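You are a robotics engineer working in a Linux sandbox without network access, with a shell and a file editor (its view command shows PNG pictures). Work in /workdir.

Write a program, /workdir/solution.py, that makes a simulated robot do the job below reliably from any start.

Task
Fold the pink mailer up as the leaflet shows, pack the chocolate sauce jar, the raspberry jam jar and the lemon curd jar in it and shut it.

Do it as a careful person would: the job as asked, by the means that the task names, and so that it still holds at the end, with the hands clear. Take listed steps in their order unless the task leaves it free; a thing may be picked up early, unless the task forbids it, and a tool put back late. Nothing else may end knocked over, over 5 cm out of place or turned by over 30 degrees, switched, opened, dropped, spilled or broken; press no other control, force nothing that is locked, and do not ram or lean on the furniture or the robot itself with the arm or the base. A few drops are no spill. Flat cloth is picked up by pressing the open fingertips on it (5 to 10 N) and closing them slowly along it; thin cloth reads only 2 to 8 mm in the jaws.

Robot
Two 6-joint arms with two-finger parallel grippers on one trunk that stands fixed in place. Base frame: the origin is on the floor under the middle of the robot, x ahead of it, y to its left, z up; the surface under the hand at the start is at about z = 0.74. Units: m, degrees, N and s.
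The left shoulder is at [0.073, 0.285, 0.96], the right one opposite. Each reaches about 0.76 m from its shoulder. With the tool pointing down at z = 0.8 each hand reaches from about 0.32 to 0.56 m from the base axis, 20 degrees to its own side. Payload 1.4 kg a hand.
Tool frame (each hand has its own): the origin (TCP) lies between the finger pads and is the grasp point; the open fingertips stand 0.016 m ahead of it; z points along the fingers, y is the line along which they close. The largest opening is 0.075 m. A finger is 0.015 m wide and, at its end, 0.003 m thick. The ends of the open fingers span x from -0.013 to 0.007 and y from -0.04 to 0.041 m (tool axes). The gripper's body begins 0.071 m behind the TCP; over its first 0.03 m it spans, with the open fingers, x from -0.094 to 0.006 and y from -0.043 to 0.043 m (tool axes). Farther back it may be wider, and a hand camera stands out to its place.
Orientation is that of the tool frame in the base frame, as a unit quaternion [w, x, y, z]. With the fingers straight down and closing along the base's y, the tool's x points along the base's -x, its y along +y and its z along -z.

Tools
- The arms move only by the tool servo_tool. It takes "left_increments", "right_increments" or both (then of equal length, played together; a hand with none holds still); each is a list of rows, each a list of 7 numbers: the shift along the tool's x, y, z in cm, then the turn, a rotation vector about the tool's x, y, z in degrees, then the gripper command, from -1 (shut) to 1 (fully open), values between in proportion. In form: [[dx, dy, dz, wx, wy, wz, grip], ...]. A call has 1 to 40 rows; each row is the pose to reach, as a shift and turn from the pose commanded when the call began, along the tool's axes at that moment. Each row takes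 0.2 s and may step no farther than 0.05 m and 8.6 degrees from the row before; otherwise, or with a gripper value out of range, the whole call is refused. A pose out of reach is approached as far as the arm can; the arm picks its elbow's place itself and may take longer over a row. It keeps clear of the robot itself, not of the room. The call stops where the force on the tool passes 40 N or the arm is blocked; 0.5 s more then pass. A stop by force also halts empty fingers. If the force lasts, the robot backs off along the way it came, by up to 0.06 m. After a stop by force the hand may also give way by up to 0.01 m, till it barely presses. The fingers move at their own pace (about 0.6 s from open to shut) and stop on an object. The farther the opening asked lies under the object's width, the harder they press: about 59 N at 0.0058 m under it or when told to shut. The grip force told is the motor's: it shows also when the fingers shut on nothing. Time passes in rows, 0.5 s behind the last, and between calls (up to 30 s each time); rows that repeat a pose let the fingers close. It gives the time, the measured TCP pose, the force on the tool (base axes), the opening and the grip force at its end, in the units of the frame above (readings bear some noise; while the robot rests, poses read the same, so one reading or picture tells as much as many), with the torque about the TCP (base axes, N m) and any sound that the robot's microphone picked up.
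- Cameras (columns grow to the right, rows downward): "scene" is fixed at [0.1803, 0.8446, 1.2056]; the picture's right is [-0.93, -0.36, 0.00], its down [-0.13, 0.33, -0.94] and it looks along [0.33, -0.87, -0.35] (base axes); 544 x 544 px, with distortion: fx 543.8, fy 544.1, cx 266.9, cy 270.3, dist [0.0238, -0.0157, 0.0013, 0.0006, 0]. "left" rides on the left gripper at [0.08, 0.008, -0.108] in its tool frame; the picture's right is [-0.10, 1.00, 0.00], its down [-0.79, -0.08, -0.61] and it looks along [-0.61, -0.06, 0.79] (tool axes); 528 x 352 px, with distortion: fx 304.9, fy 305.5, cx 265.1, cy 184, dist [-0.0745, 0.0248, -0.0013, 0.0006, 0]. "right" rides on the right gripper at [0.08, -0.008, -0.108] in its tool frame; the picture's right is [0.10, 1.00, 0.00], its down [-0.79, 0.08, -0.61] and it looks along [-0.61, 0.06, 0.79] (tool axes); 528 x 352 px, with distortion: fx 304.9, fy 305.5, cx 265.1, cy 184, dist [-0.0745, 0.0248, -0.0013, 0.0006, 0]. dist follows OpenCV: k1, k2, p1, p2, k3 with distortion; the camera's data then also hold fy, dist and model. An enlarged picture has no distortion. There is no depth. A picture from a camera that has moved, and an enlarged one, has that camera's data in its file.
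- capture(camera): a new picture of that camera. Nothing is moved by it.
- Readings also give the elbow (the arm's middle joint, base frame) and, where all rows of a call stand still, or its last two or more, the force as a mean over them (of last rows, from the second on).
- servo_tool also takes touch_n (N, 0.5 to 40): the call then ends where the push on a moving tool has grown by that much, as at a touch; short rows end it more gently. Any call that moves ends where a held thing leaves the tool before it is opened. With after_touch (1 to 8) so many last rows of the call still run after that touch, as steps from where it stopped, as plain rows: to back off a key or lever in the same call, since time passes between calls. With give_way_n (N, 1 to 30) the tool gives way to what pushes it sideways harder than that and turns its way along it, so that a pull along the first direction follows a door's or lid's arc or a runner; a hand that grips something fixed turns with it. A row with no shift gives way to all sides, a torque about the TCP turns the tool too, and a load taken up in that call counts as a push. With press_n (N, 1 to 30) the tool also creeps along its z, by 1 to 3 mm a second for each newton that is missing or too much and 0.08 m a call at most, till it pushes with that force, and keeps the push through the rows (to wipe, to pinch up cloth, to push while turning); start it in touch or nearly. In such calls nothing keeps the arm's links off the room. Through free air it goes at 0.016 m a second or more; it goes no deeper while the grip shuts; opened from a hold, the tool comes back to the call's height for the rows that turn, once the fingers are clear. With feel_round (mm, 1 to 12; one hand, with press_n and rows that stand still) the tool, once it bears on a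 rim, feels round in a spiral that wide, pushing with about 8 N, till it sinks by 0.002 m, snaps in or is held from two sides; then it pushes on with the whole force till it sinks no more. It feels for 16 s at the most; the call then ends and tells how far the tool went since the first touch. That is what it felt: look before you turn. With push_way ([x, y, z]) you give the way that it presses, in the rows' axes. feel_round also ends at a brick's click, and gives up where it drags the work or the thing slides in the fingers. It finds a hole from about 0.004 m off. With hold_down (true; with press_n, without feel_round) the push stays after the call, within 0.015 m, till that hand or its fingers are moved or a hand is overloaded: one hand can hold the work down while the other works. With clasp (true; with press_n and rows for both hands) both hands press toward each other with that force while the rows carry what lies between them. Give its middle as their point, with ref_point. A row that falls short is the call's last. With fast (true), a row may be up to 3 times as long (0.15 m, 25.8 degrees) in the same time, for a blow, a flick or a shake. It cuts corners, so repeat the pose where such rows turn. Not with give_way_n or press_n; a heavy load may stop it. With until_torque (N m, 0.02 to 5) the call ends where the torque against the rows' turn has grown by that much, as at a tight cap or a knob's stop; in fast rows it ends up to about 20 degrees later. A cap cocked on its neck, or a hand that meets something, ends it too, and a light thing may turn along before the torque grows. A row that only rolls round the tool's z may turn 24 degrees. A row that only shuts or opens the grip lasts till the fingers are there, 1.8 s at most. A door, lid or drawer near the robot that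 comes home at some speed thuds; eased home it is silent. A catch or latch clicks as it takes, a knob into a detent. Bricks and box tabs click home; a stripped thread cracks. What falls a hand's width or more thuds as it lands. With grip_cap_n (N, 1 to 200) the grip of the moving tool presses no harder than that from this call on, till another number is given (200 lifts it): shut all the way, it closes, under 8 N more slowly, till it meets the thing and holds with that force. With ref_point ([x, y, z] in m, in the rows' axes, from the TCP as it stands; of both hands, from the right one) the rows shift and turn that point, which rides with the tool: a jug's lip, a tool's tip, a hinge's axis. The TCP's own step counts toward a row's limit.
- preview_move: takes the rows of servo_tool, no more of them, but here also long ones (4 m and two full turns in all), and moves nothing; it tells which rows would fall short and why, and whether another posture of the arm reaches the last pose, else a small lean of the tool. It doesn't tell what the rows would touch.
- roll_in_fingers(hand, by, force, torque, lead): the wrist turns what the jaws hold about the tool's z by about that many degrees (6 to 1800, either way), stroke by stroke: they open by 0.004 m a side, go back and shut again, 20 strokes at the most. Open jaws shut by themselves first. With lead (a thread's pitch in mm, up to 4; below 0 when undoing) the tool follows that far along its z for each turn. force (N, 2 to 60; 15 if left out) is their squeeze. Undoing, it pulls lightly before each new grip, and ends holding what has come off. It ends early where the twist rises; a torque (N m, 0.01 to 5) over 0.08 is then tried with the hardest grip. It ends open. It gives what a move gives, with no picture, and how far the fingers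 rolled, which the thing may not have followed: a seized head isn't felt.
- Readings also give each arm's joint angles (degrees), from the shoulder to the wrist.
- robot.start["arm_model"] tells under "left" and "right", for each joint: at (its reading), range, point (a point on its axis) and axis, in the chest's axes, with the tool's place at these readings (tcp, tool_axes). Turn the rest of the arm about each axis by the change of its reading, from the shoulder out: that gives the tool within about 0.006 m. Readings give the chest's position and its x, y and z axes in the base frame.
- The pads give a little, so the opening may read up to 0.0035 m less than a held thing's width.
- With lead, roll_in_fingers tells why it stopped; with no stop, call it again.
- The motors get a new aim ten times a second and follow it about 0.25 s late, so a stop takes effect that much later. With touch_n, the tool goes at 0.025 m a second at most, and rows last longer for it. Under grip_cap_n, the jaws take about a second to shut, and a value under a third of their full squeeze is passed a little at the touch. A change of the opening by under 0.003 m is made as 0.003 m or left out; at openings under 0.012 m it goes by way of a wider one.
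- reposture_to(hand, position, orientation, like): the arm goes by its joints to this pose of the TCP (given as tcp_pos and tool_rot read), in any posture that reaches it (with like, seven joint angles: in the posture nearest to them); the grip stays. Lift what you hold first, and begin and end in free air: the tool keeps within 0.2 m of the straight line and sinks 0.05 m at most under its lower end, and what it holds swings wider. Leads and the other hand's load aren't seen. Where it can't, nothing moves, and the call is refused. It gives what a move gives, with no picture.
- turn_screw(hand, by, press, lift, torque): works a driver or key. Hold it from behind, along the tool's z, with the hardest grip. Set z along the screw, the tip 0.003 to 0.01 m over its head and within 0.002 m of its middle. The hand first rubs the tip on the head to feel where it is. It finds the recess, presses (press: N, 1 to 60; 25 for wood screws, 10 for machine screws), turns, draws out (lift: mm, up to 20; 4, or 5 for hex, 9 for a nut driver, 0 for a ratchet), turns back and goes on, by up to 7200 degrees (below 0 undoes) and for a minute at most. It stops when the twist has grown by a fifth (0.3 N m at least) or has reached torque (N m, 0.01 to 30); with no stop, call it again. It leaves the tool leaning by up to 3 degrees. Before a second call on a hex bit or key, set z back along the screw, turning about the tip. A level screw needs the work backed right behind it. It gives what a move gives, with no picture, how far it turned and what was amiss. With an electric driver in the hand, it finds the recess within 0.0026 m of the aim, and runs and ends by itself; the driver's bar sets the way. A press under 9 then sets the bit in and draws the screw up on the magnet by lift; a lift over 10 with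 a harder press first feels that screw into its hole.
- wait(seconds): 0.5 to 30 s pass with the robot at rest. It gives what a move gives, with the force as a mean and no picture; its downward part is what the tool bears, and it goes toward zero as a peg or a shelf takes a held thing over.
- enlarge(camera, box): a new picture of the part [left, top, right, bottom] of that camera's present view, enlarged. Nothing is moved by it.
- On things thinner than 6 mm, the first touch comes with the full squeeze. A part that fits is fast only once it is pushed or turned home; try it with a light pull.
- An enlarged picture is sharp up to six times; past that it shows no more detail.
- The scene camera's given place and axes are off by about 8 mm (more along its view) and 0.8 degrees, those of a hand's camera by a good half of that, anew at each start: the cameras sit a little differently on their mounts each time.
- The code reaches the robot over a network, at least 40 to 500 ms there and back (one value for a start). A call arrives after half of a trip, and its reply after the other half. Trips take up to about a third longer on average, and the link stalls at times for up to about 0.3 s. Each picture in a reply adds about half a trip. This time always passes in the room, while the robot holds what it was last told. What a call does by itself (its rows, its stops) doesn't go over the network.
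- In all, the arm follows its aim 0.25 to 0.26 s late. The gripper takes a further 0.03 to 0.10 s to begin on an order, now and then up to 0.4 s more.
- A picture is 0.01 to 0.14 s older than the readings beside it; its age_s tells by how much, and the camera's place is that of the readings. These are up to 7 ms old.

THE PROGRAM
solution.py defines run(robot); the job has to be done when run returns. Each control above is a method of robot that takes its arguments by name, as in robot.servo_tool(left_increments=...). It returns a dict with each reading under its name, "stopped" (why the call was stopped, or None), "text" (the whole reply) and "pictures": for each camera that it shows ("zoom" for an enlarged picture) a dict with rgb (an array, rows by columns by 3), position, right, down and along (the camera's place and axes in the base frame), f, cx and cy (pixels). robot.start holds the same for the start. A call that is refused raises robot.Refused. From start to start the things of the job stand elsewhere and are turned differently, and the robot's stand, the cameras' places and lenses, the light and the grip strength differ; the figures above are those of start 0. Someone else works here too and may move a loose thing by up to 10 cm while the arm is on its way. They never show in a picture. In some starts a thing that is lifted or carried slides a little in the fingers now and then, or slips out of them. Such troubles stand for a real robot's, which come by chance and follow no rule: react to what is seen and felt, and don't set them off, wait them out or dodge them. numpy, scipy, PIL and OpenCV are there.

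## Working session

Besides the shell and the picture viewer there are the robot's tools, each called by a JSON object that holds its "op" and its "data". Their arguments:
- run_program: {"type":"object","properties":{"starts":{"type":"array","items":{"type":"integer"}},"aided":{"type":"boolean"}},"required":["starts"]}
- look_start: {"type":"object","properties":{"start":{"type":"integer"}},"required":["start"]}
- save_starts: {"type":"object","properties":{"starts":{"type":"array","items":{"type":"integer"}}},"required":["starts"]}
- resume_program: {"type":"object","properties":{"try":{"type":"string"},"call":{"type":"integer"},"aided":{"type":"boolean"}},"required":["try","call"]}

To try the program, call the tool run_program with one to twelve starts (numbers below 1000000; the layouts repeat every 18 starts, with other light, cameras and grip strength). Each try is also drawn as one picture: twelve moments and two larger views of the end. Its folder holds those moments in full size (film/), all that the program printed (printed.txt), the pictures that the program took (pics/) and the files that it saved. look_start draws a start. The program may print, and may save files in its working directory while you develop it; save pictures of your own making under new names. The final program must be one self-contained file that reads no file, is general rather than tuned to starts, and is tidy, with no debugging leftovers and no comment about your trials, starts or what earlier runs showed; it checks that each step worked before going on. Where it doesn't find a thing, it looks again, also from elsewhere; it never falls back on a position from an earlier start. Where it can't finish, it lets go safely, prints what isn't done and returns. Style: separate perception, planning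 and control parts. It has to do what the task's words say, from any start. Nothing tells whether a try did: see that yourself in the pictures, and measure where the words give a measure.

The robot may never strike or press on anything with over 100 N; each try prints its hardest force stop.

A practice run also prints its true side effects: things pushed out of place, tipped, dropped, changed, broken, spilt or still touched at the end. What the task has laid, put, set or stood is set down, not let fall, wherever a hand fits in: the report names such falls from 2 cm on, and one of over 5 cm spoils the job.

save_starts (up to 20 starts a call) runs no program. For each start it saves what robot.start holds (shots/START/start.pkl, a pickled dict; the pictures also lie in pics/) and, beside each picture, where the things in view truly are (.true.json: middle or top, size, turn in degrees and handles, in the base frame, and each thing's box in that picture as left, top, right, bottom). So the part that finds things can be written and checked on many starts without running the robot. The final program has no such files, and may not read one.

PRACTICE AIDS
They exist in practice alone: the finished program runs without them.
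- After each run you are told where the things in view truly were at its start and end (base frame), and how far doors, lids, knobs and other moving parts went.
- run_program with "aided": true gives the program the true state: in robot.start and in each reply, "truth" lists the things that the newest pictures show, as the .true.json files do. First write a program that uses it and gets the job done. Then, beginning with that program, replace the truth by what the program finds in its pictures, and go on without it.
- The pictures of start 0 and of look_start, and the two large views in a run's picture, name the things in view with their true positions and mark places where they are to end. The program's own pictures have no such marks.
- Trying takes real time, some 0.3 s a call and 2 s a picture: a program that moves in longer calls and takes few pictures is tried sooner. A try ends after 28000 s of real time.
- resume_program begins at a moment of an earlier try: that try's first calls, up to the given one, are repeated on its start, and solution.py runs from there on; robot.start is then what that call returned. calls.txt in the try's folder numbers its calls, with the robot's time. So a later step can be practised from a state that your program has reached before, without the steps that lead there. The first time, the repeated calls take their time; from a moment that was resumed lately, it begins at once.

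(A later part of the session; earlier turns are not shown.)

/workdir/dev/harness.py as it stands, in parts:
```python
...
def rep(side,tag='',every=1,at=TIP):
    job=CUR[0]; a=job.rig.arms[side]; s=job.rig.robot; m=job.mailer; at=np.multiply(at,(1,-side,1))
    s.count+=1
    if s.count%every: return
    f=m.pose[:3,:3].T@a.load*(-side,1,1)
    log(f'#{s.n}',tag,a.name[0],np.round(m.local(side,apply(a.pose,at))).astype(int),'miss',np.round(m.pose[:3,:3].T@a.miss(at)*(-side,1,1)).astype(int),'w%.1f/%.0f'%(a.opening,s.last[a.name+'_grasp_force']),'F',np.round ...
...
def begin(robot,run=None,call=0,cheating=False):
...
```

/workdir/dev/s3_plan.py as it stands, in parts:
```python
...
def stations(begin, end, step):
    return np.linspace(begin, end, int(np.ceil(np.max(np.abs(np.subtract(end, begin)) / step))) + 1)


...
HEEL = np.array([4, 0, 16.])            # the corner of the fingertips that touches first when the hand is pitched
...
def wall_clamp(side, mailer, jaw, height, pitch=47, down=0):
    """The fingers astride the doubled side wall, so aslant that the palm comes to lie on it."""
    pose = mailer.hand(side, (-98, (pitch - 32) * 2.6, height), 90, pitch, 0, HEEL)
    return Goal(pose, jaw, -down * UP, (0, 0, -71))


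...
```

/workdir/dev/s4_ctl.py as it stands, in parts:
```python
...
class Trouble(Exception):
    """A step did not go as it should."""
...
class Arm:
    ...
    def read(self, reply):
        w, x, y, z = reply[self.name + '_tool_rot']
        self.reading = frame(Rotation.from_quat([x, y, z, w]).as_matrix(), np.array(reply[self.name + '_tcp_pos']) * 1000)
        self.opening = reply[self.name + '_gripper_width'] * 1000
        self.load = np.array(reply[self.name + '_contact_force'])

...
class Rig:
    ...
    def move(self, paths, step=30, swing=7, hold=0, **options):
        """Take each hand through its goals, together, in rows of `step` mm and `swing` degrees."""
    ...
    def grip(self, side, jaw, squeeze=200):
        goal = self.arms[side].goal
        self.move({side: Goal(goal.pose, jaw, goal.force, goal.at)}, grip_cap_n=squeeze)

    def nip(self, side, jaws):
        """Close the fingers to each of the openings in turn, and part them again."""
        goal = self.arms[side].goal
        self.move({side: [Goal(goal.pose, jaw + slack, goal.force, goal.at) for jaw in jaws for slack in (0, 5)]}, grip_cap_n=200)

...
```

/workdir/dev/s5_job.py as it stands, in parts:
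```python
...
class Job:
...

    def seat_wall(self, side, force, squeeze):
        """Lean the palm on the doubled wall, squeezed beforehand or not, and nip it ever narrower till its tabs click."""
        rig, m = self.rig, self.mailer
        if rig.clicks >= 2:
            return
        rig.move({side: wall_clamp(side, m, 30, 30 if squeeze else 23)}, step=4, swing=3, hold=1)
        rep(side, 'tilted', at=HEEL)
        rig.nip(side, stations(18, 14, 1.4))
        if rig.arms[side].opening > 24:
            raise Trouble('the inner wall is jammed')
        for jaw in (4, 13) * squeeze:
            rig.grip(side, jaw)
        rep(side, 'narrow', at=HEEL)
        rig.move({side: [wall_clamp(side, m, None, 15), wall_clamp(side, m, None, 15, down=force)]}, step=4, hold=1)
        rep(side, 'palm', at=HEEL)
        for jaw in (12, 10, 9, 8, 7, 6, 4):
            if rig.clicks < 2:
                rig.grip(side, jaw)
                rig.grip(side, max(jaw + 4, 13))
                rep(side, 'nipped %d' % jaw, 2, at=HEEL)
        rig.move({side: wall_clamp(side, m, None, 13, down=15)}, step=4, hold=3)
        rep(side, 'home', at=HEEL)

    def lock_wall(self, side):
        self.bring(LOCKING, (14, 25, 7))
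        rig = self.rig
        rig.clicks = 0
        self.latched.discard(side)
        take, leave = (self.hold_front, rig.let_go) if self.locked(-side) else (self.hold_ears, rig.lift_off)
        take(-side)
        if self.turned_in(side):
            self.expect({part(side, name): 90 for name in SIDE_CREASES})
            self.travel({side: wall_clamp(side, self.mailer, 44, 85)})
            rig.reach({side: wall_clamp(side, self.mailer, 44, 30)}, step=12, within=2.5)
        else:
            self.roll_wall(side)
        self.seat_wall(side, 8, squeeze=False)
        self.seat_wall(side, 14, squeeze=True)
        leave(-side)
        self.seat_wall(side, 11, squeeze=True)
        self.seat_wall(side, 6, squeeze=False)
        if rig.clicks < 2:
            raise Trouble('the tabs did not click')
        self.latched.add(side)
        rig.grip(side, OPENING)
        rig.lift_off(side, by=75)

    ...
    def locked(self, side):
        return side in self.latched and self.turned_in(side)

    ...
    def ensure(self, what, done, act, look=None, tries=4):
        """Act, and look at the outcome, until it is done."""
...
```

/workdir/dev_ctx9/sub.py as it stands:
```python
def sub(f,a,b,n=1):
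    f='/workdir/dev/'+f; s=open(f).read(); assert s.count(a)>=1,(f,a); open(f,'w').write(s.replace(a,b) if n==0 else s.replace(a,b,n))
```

```bash
cd /workdir && cat dev/s3_plan.py
```

```text
from s2_see import *

# ----------------------------------------------------------------------------------------------
# Planning: where the work is done, and ways through free air
# ----------------------------------------------------------------------------------------------
SLANTED = Mailer((355, -30, -120))      # the right hand gets at the flat front wall here,
CREASING = Mailer((320, -20, -110))     # under the far end of the lid here,
LOCKING = Mailer((358, 45, -90))        # both hands can lean on the side walls here,
HOME = Mailer((350, 45, -90))           # and get at everything else here
MIDDLE = Mailer((345, 0, -90))
STAND = (155, 855)                      # the robot keeps its hands out of the space behind this x and below this z
REST = ((-250, -20, 200), 60, 15)
OVERVIEWS = [((-130, -30, 235), 90, 0, -12), ((-170, 20, 245), 45, 10, 5), ((-140, 30, 230), 80, 10, -10)]
CALIBRATION_VIEWS = [((-100, 50, 110), 110, -20, -30), ((10, -30, 170), 120, 20, -15), ((-60, -40, 180), 90, 15, 10),
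                     ((-220, 30, 240), 0, 25, 5), ((-100, 50, 150), -10, 20, -10), ((-90, 20, 110), -20, 0, 15)]
LOOKOUTS = [((-125, -65, 150), 85, 22, -33), ((-175, 15, 170), 15, 42, 10)]
INSIDE_VIEW = ((-115, -25, 190), 10, 12, 8)
JAR_LOOKOUTS = [[((-290, -40, 205), 90, -6, 0), ((-290, -20, 250), 90, 20, 0)],
                [((-270, 0, 250), 125, 12, 0), ((-250, 0, 250), 55, 12, 0)], [((-240, -40, 250), 160, -5, 0), OVERVIEWS[0]]]


class Skyline:
    """Height map of what stands on the table, grown by a margin."""
    CELL, ORIGIN, SHAPE, MARGIN = 5., np.array([0, -700]), (180, 280), 20

    def __init__(self, points, floor=0):
        heights = np.full(self.SHAPE, TABLE + floor, np.float32)
        heights[:int(STAND[0] / self.CELL)] = max(STAND[1] + self.MARGIN, TABLE + floor)
        np.maximum.at(heights, self.cells(points), points[:, 2] + self.MARGIN)
        self.heights = cv2.dilate(heights, cv2.getStructuringElement(cv2.MORPH_ELLIPSE, (9, 9)))

    def cells(self, points):
        return tuple(np.clip(np.round((points[:, :2] - self.ORIGIN) / self.CELL).astype(int), 0, np.array(self.SHAPE) - 1).T)

    def lack(self, side, pose, opening, laden=False):
        """How far the hand has to rise from the pose to be above everything."""
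        points = hand_points(side, pose, opening)
        if laden:
            points = np.r_[points, pose[:3, 3] + block((-16, 0, 16), (-16, 0, 16), [-GRIP_HEIGHT])]
        return (self.heights[self.cells(points)] - points[:, 2]).max()

    def route(self, side, angles, pose, opening, laden=False):
        """Poses from the joint angles to above the pose, in one arc over what lies between."""
        way = [arm_chain(side, q)[0] for q in np.linspace(angles, joints_for(side, pose)[0], 9)]
        heights = np.array([p[2, 3] for p in way])
        needed = np.pad(heights + [self.lack(side, p, opening, laden) for p in way], 1, 'edge')
        needed = np.maximum(heights, np.max([needed[:-2], needed[1:-1], needed[2:]], axis=0))
        arc = np.minimum(np.maximum.accumulate(needed), np.maximum.accumulate(needed[::-1])[::-1])
        return [shifted(p, UP * rise) for p, rise in zip(way, arc - heights)]


def ease(side, pose, opening=0):
    """Like comfort, but also counting how far the hand keeps from the robot's stand and from the table's right end."""
    points = hand_points(side, pose, opening)
    stand = (points[:, ::2] - STAND).max(1).min()
    end = points[:, 1].min() - min(-400, pose[1, 3] - 50)
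    return min(comfort(side, pose), stand / 2, end / 2)


def lookout(mailer):
    """The place, near the mailer's, about which the hands can be posed to look at it."""
    return Mailer(np.clip(mailer.place, (350, -20, -90), (380, 50, -90)))


def stations(begin, end, step):
    return np.linspace(begin, end, int(np.ceil(np.max(np.abs(np.subtract(end, begin)) / step))) + 1)


def lookup(table, key):
    return [np.interp(key, list(table), column) for column in zip(*table.values())]


def backed(pose, by):
    return nudge(pose, (0, 0, -by, 0, 0, 0))


# ----------------------------------------------------------------------------------------------
# Planning: strokes on the card
# ----------------------------------------------------------------------------------------------
HEEL = np.array([4, 0, 16.])            # the corner of the fingertips that touches first when the hand is pitched
FINGER_SIDE = np.array([-19, 0, 0.])    # on the fingers' slanted sides
LID_PITCH = 30                          # hands that work at the lid together lean apart by this much

# Ways to hold the card down: (point, head, pitch, roll), opening, force.
ON_BACK_WALL = ((-65, 100, CARD), 45, 35, -20), 0, 14
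ON_FLAP = ((-219, 0, CARD), 0, 28, 0), 70, 18

# Ways to press on the card and drag it: (x, y, head, pitch); the fingers creep on it by a share of the way.
ON_BLANK = [(*spot, *bearing) for spot in ((-200, 0), (-195, 25), (-145, 30), (-126, 86))
            for bearing in ((20, 25), (50, 25), (20, 10), (70, 10))]
IN_TRAY = [(-15, 0, 0, 15)]
DRAG_CREEP = .12

# Pushes that fold one crease: force (below 0 on the inner face), and angle -> (x, y on the panel, head, pitch, roll).
PUSHES = {
    'front': (3.5, {55: (-35, -101, 10, 15, 12), 95: (-35, -101, 10, 15, 5), 125: (-35, -106, 10, 15, 0),
                    165: (-35, -106, 10, 15, 10)}),
    'front ear': (1.3, {-22: (-141, -73, 0, 25, 15), 10: (-141, -72, 0, 32, 20), 45: (-141, -75, 0, 42, 8),
                        90: (-141, -78, 0, 42, 0), 135: (-141, -75, 0, 28, -8), 170: (-141, -71, 0, 15, -16)}),
    'back ear': (1.3, {-22: (-141, 73, 125, -27, -28), 10: (-141, 72, 125, -22, -36), 45: (-141, 75, 130, -16, -40),
                       90: (-141, 78, 145, -9, -38), 135: (-141, 76, 152, -8, -42), 170: (-141, 72, 155, -8, -43)}),
    'lid': (-2.3, {-60: (-70, 205, 60, 25, 5), -40: (-70, 205, 60, 30, 10), -20: (-70, 205, 60, 38, 15),
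                   0: (-70, 205, 60, 45, 20)}),
    'wing': (2.8, {-22: (-131, 172, 90, 0, -40), 10: (-131, 172, 90, 10, -40), 45: (-131, 172, 90, 20, -35),
                   90: (-131, 172, 90, 30, -30), 135: (-131, 172, 90, 40, -20), 170: (-131, 172, 90, 45, -10)})}

# The back wall's angle -> (flex of the lid, x, y on the card, head, pitch, roll).
BACK_STROKE = {10: (7, -70, 246, 90, 10, -42), 40: (7, -64, 246, 90, 15, -42), 70: (7, -62, 246, 90, 15, -42),
               100: (7, -62, 246, 85, 3, -42), 104: (7, -62, 238, 45, 18, -32), 107: (5, -62, 190, 15, 15, -20),
               110: (3, -62, 136, 10, 15, -18), 150: (3, -62, 136, 10, 15, -5)}

# The sum of a side flap's three angles -> (these angles, x on the card, opening, pitch, roll).
SIDE_CREASES = ('outer wall', 'wall top', 'inner wall')
SIDE_STROKE = {14: (12, 1, 1, 216, 0, 15, -45), 54: (45, 5, 4, 216, 0, 20, -45), 84: (75, 5, 4, 216, 0, 25, -40),
               117: (91, 16, 12, 216, 20, 30, -25), 152: (91, 50, 12, 216, 55, 32, -12), 187: (91, 84, 13, 216, 72, 32, 0),
               202: (90, 85, 27, 216, 66, 32, 0), 215: (90, 87, 38, 221, 56, 32, 0), 240: (90, 88, 62, 230, 41, 32, 0),
               250: (90, 88, 72, 229, 30, 32, 0)}


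def sprung(angle):
    """Where a crease comes to rest after it has been folded that far."""
    return .63 * (angle - 18 * np.sign(angle))


def drag_poses(side, mailer, place, spots):
    """Poses, from here to the place, of a hand that presses on the card where it best can, and creeps on it."""
    stops = [mailer.at(mailer.place + share * (place - mailer.place)) for share in np.linspace(-DRAG_CREEP, 1 + DRAG_CREEP, 6)]
    ways = [[m.hand(side, (x, y, CARD), head, pitch, 0, HEEL) for m in stops] for x, y, head, pitch in spots]
    return max(ways, key=lambda way: min(12, *(min(ease(side, pose), (pose[0, 3] - 210) / 2) for pose in way)))


def flip_goal(side, mailer, roll, opening, jaw, down=0, push=0, share=1., rise=0):
    """One fingertip stands by the front wall's crease; the other, rolled up about it, is at the wall's edge."""
    at = finger_tip(1, opening) + (4, 0, 0)
    pose = mailer.hand(side, (25, -50.5, CARD + rise), 0, 18, -roll, at)
    return Goal(pose, jaw, mailer.vector(side, (0, push, -down)), at * (1, -side * share, 1))


def front_pinch(side, mailer, x, angle, radius=32, pitch=18, down=0, jaw=0):
    """A pinch on the front wall, `radius` from its crease, when the wall stands at the angle."""
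    point = mailer.but({'front': angle}).point('front', (x, -56.5 - radius, 0))
    pose = mailer.hand(side, point, 0, pitch, 90 - angle - mailer.angles['base'], HEEL)
    return Goal(pose, jaw, -down * UP, HEEL + (0, 0, radius))


def push_goal(side, mailer, name, angle, load=0):
    force, stroke = PUSHES[name]
    x, y, *bearing = lookup(stroke, angle)
    return mailer.but({named(side, name): angle}).against(side, name, (x, y), *bearing, abs(force) * load, face=np.sign(force))


def back_goal(side, mailer, angle, load=0):
    flex, x, y, *bearing = lookup(BACK_STROKE, angle)
    name = 'tuck' if y > 229 else 'lid' if y > 120 else 'back'
    folded = mailer.but({'base': 0, 'back': angle, 'lid': min(flex, flex * load), 'tuck': 0})
    return folded.against(side, name, (x, y), *bearing, load * 180 / (y - 56.5))


def side_goal(side, mailer, fold, load=0):
    """The inner finger on the side flap, whose three creases together are folded that far."""
    *angles, x, jaw, pitch, roll = lookup(SIDE_STROKE, fold)
    folded = mailer.but({part(side, name): angle for name, angle in zip(SIDE_CREASES, angles)})
    return folded.against(side, 'inner wall', (-x, 0), 90, pitch, roll, load, jaw, finger_tip(-1, jaw) + (3, 0, 0))


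def hook_path(side, mailer, goal, height):
    """From beside the card to a goal under one of its panels, with the fingertip no lower than the height."""
    pose = shifted(goal.pose, UP * max(0, TABLE + height - apply(goal.pose, goal.at)[2]))
    return [Goal(shifted(pose, mailer.vector(side, shift)), goal.jaw) for shift in ((-35, 10, 55), (-38, 0, 4), (0, 0, 0))]


def ear_press(side, mailer, share, down=0, rise=0):
    """The fingers' slanted sides on the upper edges of both ears; closing them by this share draws the walls upright."""
    lean = max(80 - mailer.angles['back'], 0)
    y, z, jaw = lookup({0: (6 + .7 * lean, 62 + .15 * lean, 45), 1: (0, 52, 23)}, share)
    pose = mailer.hand(side, (-100, y, z + rise), 180, -34, 0, FINGER_SIDE)
    rear = np.array([0, side * (jaw / 2 + 2.5), 0])
    return Goal(pose, jaw, mailer.vector(side, (0, -1.5 * (share > 0), -down)), FINGER_SIDE + rear / (1 + (share > 0)))


def wall_prop(side, mailer, angle, load=0):
    """The outer finger of the open hand on the outer wall, the inner one above a flap that is already curled."""
    jaw, roll = lookup({50: (72, -45), 90: (56, -25)}, angle)
    folded = mailer.but({part(side, 'outer wall'): angle})
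    return folded.against(side, 'outer wall', (-153, 0), 90, 32, roll, load, jaw, finger_tip(1, jaw) + (3, 0, 0))


def wall_clamp(side, mailer, jaw, height, pitch=47, down=0):
    """The fingers astride the doubled side wall, so aslant that the palm comes to lie on it."""
    pose = mailer.hand(side, (-98, (pitch - 32) * 2.6, height), 90, pitch, 0, HEEL)
    return Goal(pose, jaw, -down * UP, (0, 0, -71))


def tuck_pinch(side, mailer, lid, tuck, jaw=0, down=0):
    folded = mailer.but({'lid': lid, 'tuck': tuck})
    pose = folded.hand(side, folded.point('tuck', (-50, 246, 0)), 0, 35, lid + tuck, HEEL)
    return Goal(pose, jaw, mailer.vector(side, (0, *(-down * polar(90 + lid)))), (4, 0, 32))


def straddle(side, mailer, lid, tuck, push=0, down=0, wide=0):
    """One fingertip on the tuck and the other on the lid or, `wide` open, above it."""
    folded = mailer.but({'lid': lid, 'tuck': tuck})
    front, rear = folded.point('tuck', (-15, 271, -CARD / 2)), folded.point('lid', (-15, 196, -CARD / 2))
    roll = np.degrees(np.arctan2(*(rear - front)[:0:-1]))
    jaw = wide or min(norm(rear - front), OPENING)
    at = finger_tip(-1, jaw) + (3, 0, 0)
    pose = mailer.hand(side, front, 0, LID_PITCH, max(roll, np.interp(lid, (-25, 45), (14, 4))), at)
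    return Goal(pose, jaw, mailer.vector(side, (0, push, -down)), at * (1, -side, 1))


def lid_press(side, mailer, lid, roll, jaw, down):
    """The rear fingertip on the lid."""
    at = finger_tip(1, jaw) + (3, 0, 0)
    pose = mailer.hand(side, mailer.but({'lid': lid}).point('lid', (-15, 196, -CARD / 2)), 0, LID_PITCH, roll, at)
    return Goal(pose, jaw, -down * UP, at * (1, -side, 1))


def backstop(side, mailer, y, z):
    """The open hand behind the box, its near finger at y."""
    return mailer.hand(side, (-25, y + 22 + OPENING / 2, z), 0, LID_PITCH, 0, HEEL)


# ----------------------------------------------------------------------------------------------
# Planning: jars
# ----------------------------------------------------------------------------------------------
GRIP_HEIGHT = 24.
SLOTS = [(-48, 11), (0, -11), (48, 11)]
UPRIGHT, ASLANT = (25, 30, 36), (25, 30, 36, 45)        # pitches of a hand that fit in the box, and all that are used
PARKING = np.array([(x, y) for x in range(260, 501, 10) for y in (*range(-340, -200, 10), *range(200, 411, 10))], float)


def jar_cloud(place):
    ring = JAR_RADIUS * polar(np.arange(0, 360, 30)).T
    return np.array([(x, y, z) for x, y in ring for z in (0, JAR_HEIGHT / 2, JAR_HEIGHT)]) + (*place, TABLE)


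def free_slot(slot, taken):
    """The place in the box nearest to the slot that leaves room beside the jars in it."""
    spots = np.array(block(range(-54, 55), range(-12, 13), [0]))[:, :2]
    room = np.min([np.full(len(spots), 51), *(norm(spots - other) for other in taken)], axis=0)
    return spots[np.argmax(3 * room - norm(spots - slot))]


def jar_side(place):
    return LEFT if place[1] > 0 else RIGHT


def jar_grasp(side, place, things, pitches):
    """The best pose in which to hold a jar that stands at the place among other things, and the reach left over."""
    things = cKDTree(things)

    def rated(head, pitch):
        pose = frame(hand_rotation(head, pitch), (*place, TABLE + GRIP_HEIGHT))
        room = things.query(hand_points(side, pose, OPENING), distance_upper_bound=20)[0].min()
        reach = min(ease(side, shifted(pose, rise * UP), OPENING) for rise in (0, 60))
        return min(reach, 8) + min(room, 20) / 2 - abs(head) / 45 - pitch / 10, pose, reach
    return max((rated(head, pitch) for head in range(-90, 91, 15) for pitch in pitches), key=lambda r: r[0])[1:]


def pitch_of(pose):
    return np.degrees(np.arccos(-pose[2, 2]))


def needed_room(mailer):
    """Points of the table that the card or a low hand passes over, from now on."""
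    legs = [(mailer, SLANTED, {}), (SLANTED, CREASING, {}), (CREASING, HOME, {'back': 80})]
    points = [Mailer(p, angles).cloud()[::2] for a, b, angles in legs for p in stations(a.place, b.place, (25, 25, 5))]
    hands = [(RIGHT, goal) for goal in hook_path(RIGHT, CREASING, back_goal(RIGHT, CREASING, 8), 6)]
    for side in BOTH:
        hands += [(side, goal) for goal in hook_path(side, HOME, side_goal(side, HOME, 14), 8)]
        hands += [(side, push_goal(side, HOME.but({'back': 60}), 'back ear', angle)) for angle in (-25, 10, 45)]
    points = np.concatenate(points + [hand_points(side, goal.pose, 0) for side, goal in hands])
    return cKDTree(points[points[:, 2] < TABLE + JAR_HEIGHT + 10, :2])


def handy(place):
    """Whether a jar can be taken there with a hand that fits in the box."""
    return jar_grasp(jar_side(place), place, np.zeros((1, 3)), UPRIGHT)[1] > 3


def parking_spot(place, others, room):
    """Where a jar should wait, out of the way and within easy reach."""
    spots = PARKING[np.sign(PARKING[:, 1]) == np.sign(place[1])]
    free = np.min([room.query(spots)[0], *(norm(spots - other) - 35 for other in others)], axis=0)
    return spots[np.argmax(np.minimum(free, JAR_RADIUS + 40) - norm(spots - place) / 30)]
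```

```bash
cd /workdir && cat dev/s4_ctl.py; cat solution.py | head -80
```

```text
from s3_plan import *

# ----------------------------------------------------------------------------------------------
# Control
# ----------------------------------------------------------------------------------------------
TRIM_LIMIT = np.array([3, 3, 3, 8, 8, 8.])


def rep(*a, **k): pass                                                                  # DEV
class Trouble(Exception):
    """A step did not go as it should."""


def as_goals(path):
    return [goal if isinstance(goal, Goal) else Goal(goal) for goal in (path if isinstance(path, list) else [path])]


class Arm:
    """One soft arm: turns true poses and forces into commands, and readings into true poses."""

    def __init__(self, side, start):
        self.side, self.name = side, part(side).strip()
        self.offset, self.trim, self.laden, self.adrift = np.zeros(6), np.zeros(6), False, False
        self.read(start)
        self.command, self.jaw, self.goal = self.reading, OPENING, Goal(self.reading)
        self.mount = self.nominal_mount = inverse(self.reading) @ camera_pose(start['pictures'][self.name])

    def read(self, reply):
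        w, x, y, z = reply[self.name + '_tool_rot']
        self.reading = frame(Rotation.from_quat([x, y, z, w]).as_matrix(), np.array(reply[self.name + '_tcp_pos']) * 1000)
        self.opening = reply[self.name + '_gripper_width'] * 1000
        self.load = np.array(reply[self.name + '_contact_force'])

    @property
    def angles(self):
        read, asked = joints_for(self.side, self.reading)[0], joints_for(self.side, self.command)[0]
        return read + self.offset + FLEX * (gravity_torques(self.side, read) - STIFFNESS * (asked - read))

    @property
    def pose(self):
        return arm_chain(self.side, self.angles)[0]

    def miss(self, at=TIP):
        """From the tool's point to where the goal wants it."""
        return apply(self.goal.pose, at) - apply(self.pose, at)

    def aim(self, goal):
        angles = joints_for(self.side, goal.pose)[0]
        torque = joint_torques(*arm_chain(self.side, angles)[1:], apply(goal.pose, goal.at), goal.force)
        sag = FLEX * (gravity_torques(self.side, angles) - torque)
        return arm_chain(self.side, np.clip(angles - self.offset - sag + torque / STIFFNESS + self.trim, JOINT_LOW, JOINT_HIGH))[0]

    def learn(self, gain=1.):
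        """Integral action: lean further toward the goal by what is still missing."""
        missing = joints_for(self.side, self.goal.pose)[0] - self.angles
        self.trim = np.clip(self.trim + gain * missing, -TRIM_LIMIT, TRIM_LIMIT)


class Rig:
    """Both arms and their cameras."""

    def __init__(self, robot):
        self.robot, self.clicks = robot, 0
        self.arms = {side: Arm(side, robot.start) for side in (LEFT, RIGHT)}

    def move(self, paths, step=30, swing=7, hold=0, **options):
        """Take each hand through its goals, together, in rows of `step` mm and `swing` degrees."""
        paths = {side: as_goals(path) for side, path in paths.items()}
        aims = []
        for k in range(max(map(len, paths.values()))):
            aims.append({})
            for side, path in paths.items():
                arm = self.arms[side]
                arm.goal = path[min(k, len(path) - 1)]
                jaw = aims[k - 1][side][1] if k else arm.jaw
                aims[k][side] = (arm.aim(arm.goal), jaw if arm.goal.jaw is None else arm.goal.jaw)
        rows, held = aims + aims[-1:] * hold, {side: (arm.command, arm.jaw) for side, arm in self.arms.items()}
        while rows:
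            rows = self.spaced(rows, step, swing)
            done, halted = self.play(rows[:40], options)
            rows = [held | row for row in rows[done:] or rows[-1:]] if halted else rows[done:]

    def spaced(self, aims, step, swing):
        rows = [{side: (self.arms[side].command, None) for side in aims[0]}]
        for aim in aims:
            last = rows[-1]
            spans = np.array([difference(last[side][0], aim[side][0]) for side in aim])
            count = int(np.ceil(max(norm(spans[:, :3]).max() / step, norm(spans[:, 3:]).max() / swing, .5) - .02))
            rows += [{side: (between(last[side][0], pose, (i + 1) / count), jaw) for side, (pose, jaw) in aim.items()} for i in range(count)]
        return rows[1:]

    def play(self, rows, options):
        """Run one call; tells how many of its rows are done, and whether a yielding card in the jaws halted it."""
        increments = {self.arms[side].name + '_increments':
                      [[*map(float, difference(self.arms[side].command, row[side][0]) / (10, 10, 10, 1, 1, 1)),
                        float(np.clip(2 * row[side][1] / OPENING - 1, -1, 1))] for row in rows] for side in rows[0]}
        try:
            reply = self.robot.servo_tool(**increments, **options)
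        except self.robot.Refused as refusal:
            raise Trouble(f'a move was refused: {refusal}') from None
        stopped = reply['stopped'] or ''
        self.clicks += len(re.findall(r'\bclick\b', reply['text']))
        for side, arm in self.arms.items():
            arm.read(reply)
            if side in rows[0]:
                arm.command, arm.jaw = rows[-1][side]
            if stopped:
                arm.command, arm.adrift = arm.reading, True
        short = [side for side in rows[0] if not stopped and self.arms[side].name + ' hand out of reach' in reply['text']]
        for side in short:
            self.anchor(side)
        if 'left the tool' in stopped:
            laden = [self.arms[side] for side in rows[0] if self.arms[side].laden]
            if not laden:
                return int(re.search(r'row (\d+)', stopped)[1]), True
            for arm in laden:
                arm.laden = False
        if stopped or short and max(map(float, re.findall(r'short by ([\d.]+) m', reply['text'])), default=1) > .025:
            raise Trouble(stopped or 'a pose was out of reach')
        return len(rows), False

    def anchor(self, side):
        """Command an absolute pose, after the robot has cut a move short by an unknown amount."""
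        arm = self.arms[side]
        for pose in (shifted(backed(arm.reading, by), UP * by) for by in (3, 12, 30)):
            x, y, z, w = map(float, Rotation.from_matrix(pose[:3, :3]).as_quat())
            try:
                arm.read(self.robot.reposture_to(hand=arm.name, position=(pose[:3, 3] / 1000).tolist(), orientation=[w, x, y, z]))
            except self.robot.Refused:
                continue
            arm.command, arm.adrift = pose, False
            return
        arm.command = arm.reading

    def settle(self, sides, within=1.2, tries=3):
        """Work off what the joints' friction left of the way to the goals."""
        for _ in range(tries):
            late = [side for side in sides if norm(self.arms[side].miss()) > within]
            if not late:
                break
            for side in late:
                self.arms[side].learn(.9)
            self.move({side: self.arms[side].goal for side in late}, hold=1)

    def reach(self, paths, within=1.2, **options):
        for side in paths:
            self.arms[side].trim = np.zeros(6)
        self.move(paths, hold=1, **options)
        self.settle(list(paths), within)
        if any(norm(self.arms[side].miss()) > 15 for side in paths):
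            raise Trouble('a hand did not get to its place')

    def follow(self, side, goals, gain=.7, **options):
        """Go through goals one by one against a load, leaning into it as far as it takes."""
        for goal in as_goals(goals):
            self.arms[side].learn(gain)
            self.move({side: goal}, **options)

    def grip(self, side, jaw, squeeze=200):
        goal = self.arms[side].goal
        self.move({side: Goal(goal.pose, jaw, goal.force, goal.at)}, grip_cap_n=squeeze)

    def nip(self, side, jaws):
        """Close the fingers to each of the openings in turn, and part them again."""
        goal = self.arms[side].goal
        self.move({side: [Goal(goal.pose, jaw + slack, goal.force, goal.at) for jaw in jaws for slack in (0, 5)]}, grip_cap_n=200)

    def sweep(self, side, goals, back=(), gain=.7):
        """Push a panel through the goals, and let it come back gently."""
        for k, goal in enumerate(goals + goals[-1:] * 3):
            if k > len(goals) and norm(self.arms[side].miss()) < 6:
                break
            self.follow(side, goal, gain, step=12)
            rep(side, 'sweep', 2)
        self.arms[side].trim = np.zeros(6)
        if back:
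            self.move({side: back}, step=12)
            rep(side, 'sprung')

    def press(self, poses, force, jaw=0):
        """Set fingertips down at the poses and lean on them."""
        self.reach({side: Goal(shifted(pose, 8 * UP), jaw, at=HEEL) for side, pose in poses.items()}, step=20)
        self.move({side: [Goal(shifted(pose, -2 * UP), at=HEEL), Goal(pose, force=-force * UP, at=HEEL)] for side, pose in poses.items()},
                  step=5, hold=1)

    def lift_off(self, *sides, by=60):
        poses = {side: self.arms[side].pose for side in sides}
        for side in sides:
            self.arms[side].trim = np.zeros(6)
        self.move({side: [pose, shifted(pose, 8 * UP)] for side, pose in poses.items()}, step=6)
        self.move({side: shifted(pose, by * UP) for side, pose in poses.items()})

    def withdraw(self, side, by=60):
        arm = self.arms[side]
        arm.trim, pose = np.zeros(6), arm.pose
        self.move({side: [pose, backed(pose, 10)]}, step=5)
        self.move({side: backed(pose, by)}, step=20)

    def let_go(self, side, jaw=30):
        self.grip(side, jaw)
        self.withdraw(side, 70)

    def travel(self, paths, skyline):
        """Go over the skyline to each path's first goal, and on."""
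        routes = {}
        for side, path in paths.items():
            arm, goals = self.arms[side], as_goals(path)
            arm.trim = np.zeros(6)
            if arm.adrift and not arm.laden:
                self.anchor(side)
            way = skyline.route(side, arm.angles, goals[0].pose, max(arm.opening, goals[0].jaw or 0), arm.laden)
            routes[side] = [Goal(way[0])] + [Goal(pose, goals[0].jaw) for pose in way[1:]] + goals
        self.move(routes, step=45, swing=8)

    def look(self, side, reply=None):
        """What a hand's camera sees now, or saw in the reply, without the other hand."""
        arm, other = self.arms[side], self.arms[-side]
        picture = (reply or self.robot.capture(camera=arm.name))['pictures'][arm.name]
        view = View(picture, arm.pose @ arm.mount, arm.mount, arm.opening)
        return view.without(apply(other.pose, solid) for solid in hand_solids(other.opening))
import sys; sys.path.insert(0,'/workdir/dev')
from harness import *
@guarded
def run(robot):
    job=begin(robot,'075_start231',491); rig=job.rig; side=RIGHT; s=rig.robot; arm=rig.arms[side]
    def st(tag):
        t=s.true_mailer(); d=difference(wall_clamp(side,t,0,15).pose,arm.pose); R=t.pose[:3,:3].T@arm.pose[:3,:3]
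        log(s.n,tag,'w%.1f/%.0f'%(arm.opening,s.last['right_grasp_force']),np.round(arm.load),np.round(t.local(side,apply(arm.pose,HEEL)),1),'yaw %.1f roll %.1f'%(np.degrees(R[1,1]),np.degrees(R[2,1])),*('%s %.1f'%(abbr(k),s.ang[k]) for k in ('right outer wall','right wall top','right inner wall','back','front')),'tab',t.point('right inner wall',(236,0,0)))
    job.hold_ears(LEFT); job.roll_wall(side); m=job.mailer
    m=m.at(m.place+(0,0,-2))
    rig.move({side: wall_clamp(side, m, 30, 23)}, step=4, swing=3, hold=1); st('tilted')
    rig.nip(side, stations(18, 14, 1.4)); st('narrow')
    rig.grip(side,0); st('hard')
    rig.grip(side,0,3); st('cap3')
    rig.move({side: arm.goal},hold=3); st('wait')
    rig.move({side: wall_clamp(side, m, None, 15)}, step=4, hold=1); st('down')
    for F in (5,10,15,19):
        rig.move({side: wall_clamp(side, m, None, 15, down=F)}, step=4, hold=1); st('F%d'%F)
    rig.lift_off(LEFT); st('left off')
```

```bash
cd /workdir && sed -n 308,380p dev/s5_job.py; cat runs/087*/log.txt | tail -30; cat dev/full.py; cat dev/sub.py
```

```text
        def lifted(angle, force=0):
            goal = front_pinch(side, m.but({'base': angle}), x, 86)
            return Goal(goal.pose, 0, m.vector(side, (0, *(force * polar(90 - angle)))), goal.at)
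        rig.sweep(side, [lifted(a, 2) for a in np.linspace(12, 46, 4)], [lifted(a) for a in (36, 28, 20)])
        rig.withdraw(-side, 30)
        rig.move({side: [lifted(12), lifted(0, -1)]}, step=12)
        rig.let_go(side)

    def fold_back(self, side=RIGHT, top=150):
        """Hook the far end of the lid, swing it over and press the back wall down after it."""
        if self.angle('back') < 10:
            self.break_back(side)
        self.hold(-side, ON_FLAP)
        rig, m = self.rig, self.mailer.but({'base': 0})
        rest = m.angles['back']
        path = hook_path(side, m, back_goal(side, m, rest - 6), 6)
        self.travel({side: path[0]})
        rig.reach({side: path[1:]}, step=20, within=3)
        self.expect({'base': 0, 'back': sprung(145), 'lid': m.angles['lid']})
        angles = [a for a in (*range(20, 101, 16), 104, 107, 110, 121, 132, 142, top) if a > rest]
        rig.sweep(side, [back_goal(side, m, a, ramp(a - rest, -10, 40)) for a in angles],
                  [back_goal(side, m, a) for a in (140, 125, 110, 107, 104, 100, 84, 66)], .6)
        rig.move({side: shifted(rig.arms[side].goal.pose, m.vector(side, (-45, 0, 60)))})
        rig.withdraw(-side)

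    # ---- Ears and side walls ----

    def bend(self, side, name, top, lead=16):
        """Push one panel over to the top angle with the shut fingers."""
        rig, m = self.rig, self.mailer
        rest, way = m.angle(side, name), np.sign(top)
        first = push_goal(side, m, name, rest - way * lead).pose
        self.travel({side: Goal(backed(first, 70), 0)})
        rig.reach({side: first}, step=20, within=2.5)
        self.expect({named(side, name): sprung(top)})
        if 'ear' in name:
            m = m.but({name.split()[0]: 74})
        rig.sweep(side, [push_goal(side, m, name, a, ramp(way * (a - rest), -10, 20)) for a in stations(rest + way * 5, top, 19)],
                  [push_goal(side, m, name, a) for a in stations(top - way * 10, sprung(top) - way * lead, 15)])
        rig.withdraw(side)

    def fold_ears(self, side):
        self.bring(HOME)
        self.hold(-side, ON_FLAP)
        for name in ('back ear', 'front ear'):
            if self.mailer.angle(side, name) < 82:
                self.bend(side, name, 172)
        self.expect({'front': 74, 'back': 62})
        self.rig.withdraw(-side)

    def raise_flap(self, side):
        """Tilt the mailer by its front wall, get a finger under the side flap and crease it."""
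        self.bring(HOME)
        rig, m = self.rig, self.mailer
        self.pinch_front(-side)
        held = front_pinch(-side, m, -65, 89, 32, 25)
        above, beside, under = hook_path(side, m, side_goal(side, m, 14), 8)
        self.travel({side: above}, 100)
        rig.reach({-side: [held, shifted(held.pose, 45 * UP)], side: beside}, step=15, within=2.5)
        rig.reach({side: under}, step=15, within=3)
        self.expect({'front': 85, part(side, 'outer wall'): 45})
        rig.move({-side: [held, Goal(held.pose, 0, -5 * UP, held.at)], side: side_goal(side, m, 22)}, step=10, hold=1)
        rig.sweep(side, [side_goal(side, m, a, 1) for a in stations(35, 117, 16)], [side_goal(side, m, a) for a in (100, 84, 66, 50)])
        rig.move({side: shifted(rig.arms[side].goal.pose, m.vector(side, (-25, 0, 50)))})
        rig.let_go(-side)

    def roll_wall(self, side):
        """Fold the side flap up, over the ears and down inside."""
        rig, m = self.rig, self.mailer
        outer, *curl = (m.angle(side, name) for name in SIDE_CREASES)
        stroke, upright, onward = (wall_prop, 94, 215) if sum(curl) > 45 else (side_goal, 117, 130)
        path = hook_path(side, m, stroke(side, m, max(outer - 15, 14)), 8)
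   glance 0.73 0.99 1737 [ 1.5  1.1 -0. ]
#500 ears l [-99   3  54] miss [-1 -3 -2] w22.8/0 F [ 1  1 14] (360 45 -91) low:31 front:92 back:85 row:44
#508 ears l [-100    3   54] miss [ 0 -3 -2] w22.6/0 F [ 1  2 15] (360 45 -91) low:31 front:90 back:88 row:44
#513 sweep r [-175    2   90] miss [1 1 1] w0.0/37 F [ 0  0 -3] (360 45 -91) low:31 front:90 back:88 row:52
#515 sweep r [-126    3  111] miss [1 1 2] w2.0/0 F [ 0  0 -1] (360 45 -91) low:31 riw:2 rwt:2 front:90 back:88 row:80
#517 sweep r [-95   4 109] miss [ 3  0 -1] w19.8/0 F [-3 -1  1] (360 45 -91) low:31 riw:12 rwt:14 front:90 back:88 row:90
#519 roll 130 r [-72   4 108] miss [-2 -1 -2] w32.8/0 F [-2 -1  1] (360 45 -91) low:31 riw:14 rwt:28 front:90 back:88 row:90
#521 roll 154 r [-53   5  96] miss [-6 -2 -4] w55.8/1 F [-2 -1  1] (360 45 -91) low:31 riw:13 rwt:51 front:90 back:88 row:90
#523 roll 178 r [-57   4  69] miss [ 4 -1  2] w68.0/0 F [ 0 -1  1] (360 45 -91) low:31 riw:11 rwt:89 front:90 back:88 row:82
#525 roll 202 r [-61   5  56] miss [ 4 -2 -3] w64.8/0 F [1 0 4] (360 45 -91) low:31 riw:38 lbe:94 rwt:79 front:90 back:88 row:83
#527 roll 226 r [-56   4  34] miss [-4 -2 -3] w47.2/0 F [0 1 2] (360 45 -91) low:31 riw:39 lbe:95 rwt:94 front:90 back:88 row:89
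#529 roll 250 r [-74   4  15] miss [-2 -2  0] w29.6/1 F [-2  0  2] (360 46 -91) low:31 riw:61 lbe:95 rwt:98 front:90 back:88 row:90
531 tilted w29.6/1 [-1.  2.  1.] [-91.3  27.9  23.5] yaw 1.5 roll 1.9 row 88.9 rwt 97.8 riw 56.7 back 88.0 front 89.9 tab [69.6  0.   7.4]
532 narrow w19.2/4 [-2. -1.  2.] [-96.6  29.8  25.8] yaw 3.3 roll 1.7 row 89.3 rwt 82.9 riw 83.7 back 88.2 front 89.9 tab [82.1  0.   4.3]
533 hard w8.8/44 [-2. -0.  1.] [-101.3   30.    26.6] yaw 1.9 roll -0.1 row 90.0 rwt 72.7 riw 107.5 back 88.2 front 91.2 tab [97.1  0.   3.5]
534 cap3 w9.6/7 [-1. -0.  3.] [-101.    29.7   26.6] yaw 1.9 roll -0.1 row 89.9 rwt 72.8 riw 107.3 back 88.2 front 91.2 tab [97.   0.   3.5]
535 wait w9.6/7 [ 0. -1.  2.] [-101.    29.7   26.6] yaw 1.9 roll -0.1 row 89.9 rwt 72.9 riw 107.3 back 88.2 front 91.2 tab [97.1  0.   3.5]
536 down w9.6/5 [-2. -0.  5.] [-102.2   29.1   25.4] yaw 3.1 roll -0.4 row 89.9 rwt 75.2 riw 105.0 back 88.2 front 91.2 tab [97.   0.   3.2]
537 F5 w9.6/6 [-3.  0.  6.] [-101.2   31.6   23.6] yaw 3.3 roll -0.2 row 89.8 rwt 78.0 riw 102.3 back 88.2 front 91.2 tab [97.1  0.   2.9]
538 F10 w10.0/5 [-0. -0.  7.] [-99.8  32.9  20.7] yaw 3.8 roll 0.2 row 89.7 rwt 79.6 riw 100.7 back 88.2 front 91.2 tab [97.   0.   2.7]
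#539  > heard: click, click
539 F15 w10.0/5 [ 1.  1. 12.] [-99.5  32.6  16.6] yaw 3.6 roll 0.3 row 89.8 rwt 80.1 riw 100.2 back 88.2 front 91.2 tab [97.   0.   2.7]
540 F19 w10.0/5 [ 2.  1. 16.] [-98.6  32.6  16.9] yaw 3.7 roll 0.9 row 89.7 rwt 80.5 riw 99.8 back 88.2 front 91.2 tab [97.   0.   2.6]
542 left off w10.0/5 [ 2.  1. 16.] [-98.6  32.5  16.8] yaw 3.7 roll 0.9 row 89.7 rwt 81.9 riw 98.5 back 87.8 front 91.2 tab [97.1  0.   2.5]
import sys; sys.path.insert(0,'/workdir/dev')
from harness import *
@guarded
def run(robot):
    go(begin(robot))
def sub(f,a,b,n=1):
    f='/workdir/dev/'+f; s=open(f).read(); assert s.count(a)>=1,(f,a); open(f,'w').write(s.replace(a,b) if n==0 else s.replace(a,b,n))
```

```bash
cd /workdir && cat dev/harness.py; cat dev/build.py
```

```text
"""Development only: counts calls, logs the truth, saves checkpoints."""
import pickle, os, re, time, traceback, sys
from s5_job import *
import s2_see, s4_ctl, s5_job
np.set_printoptions(precision=1, suppress=True, linewidth=170, legacy='1.25')
_log=None
CUR=[None]
def log(*a):
    global _log
    if _log is None: _log=open('log.txt','w',buffering=1)
    print(*a,file=_log)
def canon_name(n):
    n=n.replace('pink mailer ','').replace('lid wing','wing')
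    return {'front wall':'front','back wall':'back','tuck flap':'tuck'}.get(n,n)
def abbr(n): return ''.join(w[:1] if w!='wing' else 'W' for w in n.split()) if ' ' in n else n
def short(ang):
    tray=ang.get('left wall top',0)>70 and ang.get('right wall top',0)>70
    ears=min(ang.get('left outer wall',0),ang.get('right outer wall',0))>20
    return ' '.join('%s:%.0f'%(abbr(k),v) for k,v in ang.items() if abs(v)>1.5 and not (abs(v-90)<4.5 and (tray and k.split()[-1] in('wall','top','front','back') or ears and k.endswith('ear'))))
class Spy:
    def __init__(s,robot,n=0):
        s.r=robot; s.start=robot.start; s.Refused=robot.Refused; s.n=n; s.truth={}; s.ang={}; s.job=None; s.shots=[]; s.last=robot.start; s.see(robot.start)
        s.frame=np.eye(4); s.count=0; s.tag=''; s.scene={k:v for k,v in robot.start.get('pictures',{}).get('scene',{}).items() if k!='rgb'}
    def see(s,r):
        for t in r.get('truth',[]):
            s.truth[t['name']]=t
            if 'now' in t and t['name'].startswith('pink'): s.ang[canon_name(t['name'])]=t['now']
    def __getattr__(s,name):
        if name.startswith('__'): raise AttributeError(name)
        f=getattr(s.r,name)
        def call(**k):
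            r=f(**k); s.n+=1; s.see(r)
            if 'time' in r: s.last=r
            if r.get('stopped'): log(f'#{s.n} STOP',r['stopped'][:200])
            for l in r['text'].split('\n'):
                if not any(l.startswith(x) for x in('time','left_','right_','chest','left joints','right joints','stops so','stopped','new picture','picture')) and name!='capture' and name!='enlarge': log(f'#{s.n}  >',l.replace('out of reach, approached as far as the arm can','OOR')[:170])
            return r
        return call
    def true_mailer(s):
        m=s.truth['pink mailer']; P=s.frame@on_table(m['centre'][0]*1000,m['centre'][1]*1000,m['yaw'])
        a={k:v for k,v in s.ang.items() if k in NAMES}; t=m.get('tilt',0)
        if t>2 and a.get('back',0)<32: a['base']=t; P=P@frame(position=(0,-56.5*(1-np.cos(np.radians(t))),0))
        else: a['base']=0
        return Mailer((P[0,3],P[1,3],turn_of(P[:3,:3])[2]),a)
    def true_jars(s):
        return {n:apply(s.frame,np.array(s.truth[n]['centre'])*1000)[:2] for n in JARS if n in s.truth}
    def state(s):
        if 'pink mailer' not in s.truth: return ''
        t=s.truth['pink mailer'].get('tilt',0)
        return '(%.0f %.0f %.0f%s) '%(*s.true_mailer().place,' tilt%.0f'%t if t>1.5 else '')+short(s.ang)
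def rep(side,tag='',every=1,at=TIP):
    job=CUR[0]; a=job.rig.arms[side]; s=job.rig.robot; m=job.mailer; at=np.multiply(at,(1,-side,1))
    s.count+=1
    if s.count%every: return
    f=m.pose[:3,:3].T@a.load*(-side,1,1)
    log(f'#{s.n}',tag,a.name[0],np.round(m.local(side,apply(a.pose,at))).astype(int),'miss',np.round(m.pose[:3,:3].T@a.miss(at)*(-side,1,1)).astype(int),'w%.1f/%.0f'%(a.opening,s.last[a.name+'_grasp_force']),'F',np.round(f).astype(int),s.state())
def errs(m,t):
    d={k:m.angles[k]-t.angles[k] for k in NAMES}
    for s in BOTH: d[part(s,'inner wall')]+=d.pop(part(s,'wall top'))
    return np.round(m.place-t.place,1),' '.join('%s%+.0f'%(abbr(k),v) for k,v in d.items() if abs(v)>3.5)
def checkpoint(job,tag=''):
    s=job.rig.robot; job.rig.robot=None
    pickle.dump((job,s.truth,s.ang,s.frame,s.scene),open(f'ck_{s.n}.pkl','wb')); job.rig.robot=s
    for shot in s.shots: shot.setdefault('tag',tag); shot.setdefault('ck',s.n)
    if s.shots: pickle.dump(s.shots,open(f'shots_{s.n}.pkl','wb')); s.shots=[]
    m=job.mailer
    log(f'== CK {s.n} {tag} t={s.last.get("time")}',s.state())
    if m is not None and 'pink mailer' in s.truth: log('   error',*errs(m,s.true_mailer()))
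    elif m is not None: log('   believed',m.place,short(m.angles))
    if any(w in tag for w in('room','calib','packing')): log('   jars',*(f'{n[:4]} {p}' for n,p in job.jars.items()),*(f'{n[:4]} in {p}' for n,p in job.packed.items()),'| true',*(f'{n[:4]} {p} t{s.truth[n].get("tilt",0)}' for n,p in s.true_jars().items()))
def cheat(job,what):
    s=job.rig.robot
    if 'pink mailer' not in s.truth: return
    if what=='frame':
        s.frame=np.eye(4); t=s.true_mailer(); s.frame=job.mailer.pose@inverse(t.pose); log('frame offset',job.mailer.place-t.place)
    if not s.cheating: return
    if what=='mailer':
        t=s.true_mailer(); job.mailer=Mailer(t.place,{**job.mailer.angles,**t.angles})
    if what=='jars': job.jars.update(s.true_jars())
def begin(robot,run=None,call=0,cheating=False):
    spy=Spy(robot,call); spy.cheating=cheating
    if run is None: job=Job(spy)
    else:
        job,truth,ang,spy.frame,spy.scene=pickle.load(open(f'/workdir/runs/{run}/ck_{call}.pkl','rb')); job.rig.robot=spy
        spy.truth={**truth,**spy.truth}; spy.ang={**ang,**spy.ang}
    CUR[0]=job; job.__dict__.setdefault('packed',{}); job.__dict__.setdefault('latched',{s for s in BOTH if job.mailer and job.turned_in(s)}); job.__dict__.setdefault('startled',False); job.__dict__.setdefault('touched',False); job.__dict__.setdefault('onlookers',set(BOTH))
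    for a in job.rig.arms.values(): a.__dict__.setdefault('adrift',False)
    look=Rig.look
    def spied(rig,side,reply=None):
        v=look(rig,side,reply); a=rig.arms[side]
        spy.shots.append(dict(n=spy.n,side=side,pic={k:getattr(v,k) for k in('rgb','focal','centre','distortion')},camera=v.camera,mount=a.mount,opening=a.opening,joints=a.angles-a.offset,
            other=rig.arms[-side].pose,believed=None if job.mailer is None else (job.mailer.place,dict(job.mailer.angles)),doubts=set(job.doubts),truth=dict(spy.truth),ang=dict(spy.ang),frame=spy.frame))
        return v
    Rig.look=spied
    for mod in (s2_see,s4_ctl,s5_job): mod.note=log; mod.rep=rep
    s5_job.checkpoint=checkpoint; s5_job.cheat=cheat
    return job
def zoom(job,centre=(0,0,50),half=190):
    """enlarged scene picture around a point of the mailer"""
    s=job.rig.robot; p=s.scene; d=apply(job.mailer.pose,centre)/1000-np.array(p['position']); z=d@p['along']
    u,v,h=p['cx']+p['f']*(d@p['right'])/z,p['cy']+p['f']*(d@p['down'])/z,p['f']*half/1000/z
    s.enlarge(camera='scene',box=[int(max(0,u-h)),int(max(0,v-h)),int(min(543,u+h)),int(min(543,v+h))])
def load_view(s):
    p=s['pic']; return View(dict(rgb=p['rgb'],f=p['focal'][0],fy=p['focal'][1],cx=p['centre'][0],cy=p['centre'][1],dist=p['distortion']),s['camera'],s['mount'],s['opening'])
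def guarded(f):
    def run(robot):
        try: f(robot)
        except Exception as e: log('FAILED',repr(e) if isinstance(e,Unfinished) else traceback.format_exc()[-700:])
    return run
STAGES=['prepare','fold_walls','turn_in_ears','fold_sides','pack','close']
def go(job,first='prepare',last='close'):
    for name in STAGES[STAGES.index(first):STAGES.index(last)+1]: getattr(job,name)()
    if last=='close': job.rest(*BOTH); checkpoint(job,'end')
"""Development only: join the parts into one file without the hooks."""
import ast, re, sys
text=''
for name in ('s1_geom','s2_see','s3_plan','s4_ctl','s5_job'):
    s=open(f'/workdir/dev/{name}.py').read()
    s=re.sub(r'^from s\d_\w+ import \*\n+','',s)
    lines=s.split('\n'); drop=set()
    for n in ast.walk(ast.parse(s)):
        if isinstance(n,ast.Expr) and isinstance(n.value,ast.Call) and getattr(n.value.func,'id','') in('note','rep','checkpoint','cheat'):
            drop|=set(range(n.lineno-1,n.end_lineno))
    text+='\n'.join(l for k,l in enumerate(lines) if k not in drop and not l.endswith('# DEV')).rstrip()+'\n\n\n'
text=re.sub(r'\n{4,}','\n\n\n',text).rstrip()+'\n'
text=re.sub(r'([^\n])\n\n(class |def )',r'\1\n\n\n\2',text)
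compile(text,'solution.py','exec')
out=sys.argv[1] if len(sys.argv)>1 else '/workdir/solution.py'
open(out,'w').write(text); print(out,text.count('\n'),'lines; longest',max(map(len,text.split('\n'))))
```

```bash
cd /workdir && python3 - <<'E'
import sys; sys.path.insert(0,'dev')
from sub import sub
sub('s3_plan.py',"{0: (6 + .7 * lean, 62 + .15 * lean, 45), 1: (0, 52, 23)}","{0: (8 + .7 * lean, 62 + .15 * lean, 45), 1: (2, 52, 23)}")
s=open('dev/s5_job.py').read()
a=s.index("    def seat_wall(self"); b=s.index("    def lock_wall(self")
new='''    def seat_wall(self, side, force, squeeze):
        """Lean the palm on the doubled wall till its tabs click; it is first squeezed flat and then held lightly, or only nipped."""
        rig, m = self.rig, self.mailer
        if rig.clicks >= 2:
            return
        rig.move({side: wall_clamp(side, m, 30, 23)}, step=4, swing=3, hold=1)
        rep(side, 'tilted', at=HEEL)
        rig.nip(side, stations(18, 14, 1.4))
        if rig.arms[side].opening > 24:
            raise Trouble('the inner wall is jammed')
        if squeeze:
            rig.grip(side, 0)
            rig.grip(side, 0, 3)
        rep(side, 'narrow', at=HEEL)
        rig.move({side: [wall_clamp(side, m, None, 15, down=down) for down in stations(0, force, 5)]}, step=4, hold=2)
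        rep(side, 'palm', at=HEEL)
        for jaw in (12, 10, 9, 8, 7, 6, 4):
            if rig.clicks < 2:
                rig.grip(side, jaw)
                rig.grip(side, max(jaw + 4, 13))
                rep(side, 'nipped %d' % jaw, 2, at=HEEL)
        rig.move({side: wall_clamp(side, m, 13, 13, down=15)}, step=4, hold=3, grip_cap_n=200)
        rep(side, 'home', at=HEEL)

'''
open('dev/s5_job.py','w').write(s[:a]+new+s[b:])
sub('s5_job.py',"""        self.seat_wall(side, 8, squeeze=False)
        self.seat_wall(side, 14, squeeze=True)
        leave(-side)
        self.seat_wall(side, 11, squeeze=True)
""","""        self.seat_wall(side, 18, squeeze=True)
        self.seat_wall(side, 8, squeeze=False)
        leave(-side)
        self.seat_wall(side, 18, squeeze=True)
""")
E
cat > solution.py <<'E'
import sys; sys.path.insert(0,'/workdir/dev')
from harness import *
@guarded
def run(robot):
    job=begin(robot,'075_start231',491)
    for side in (RIGHT,LEFT):
        job.ensure('locking', lambda: job.locked(side), lambda: job.lock_wall(side),tries=2)
E
```

```text
(no output)
```

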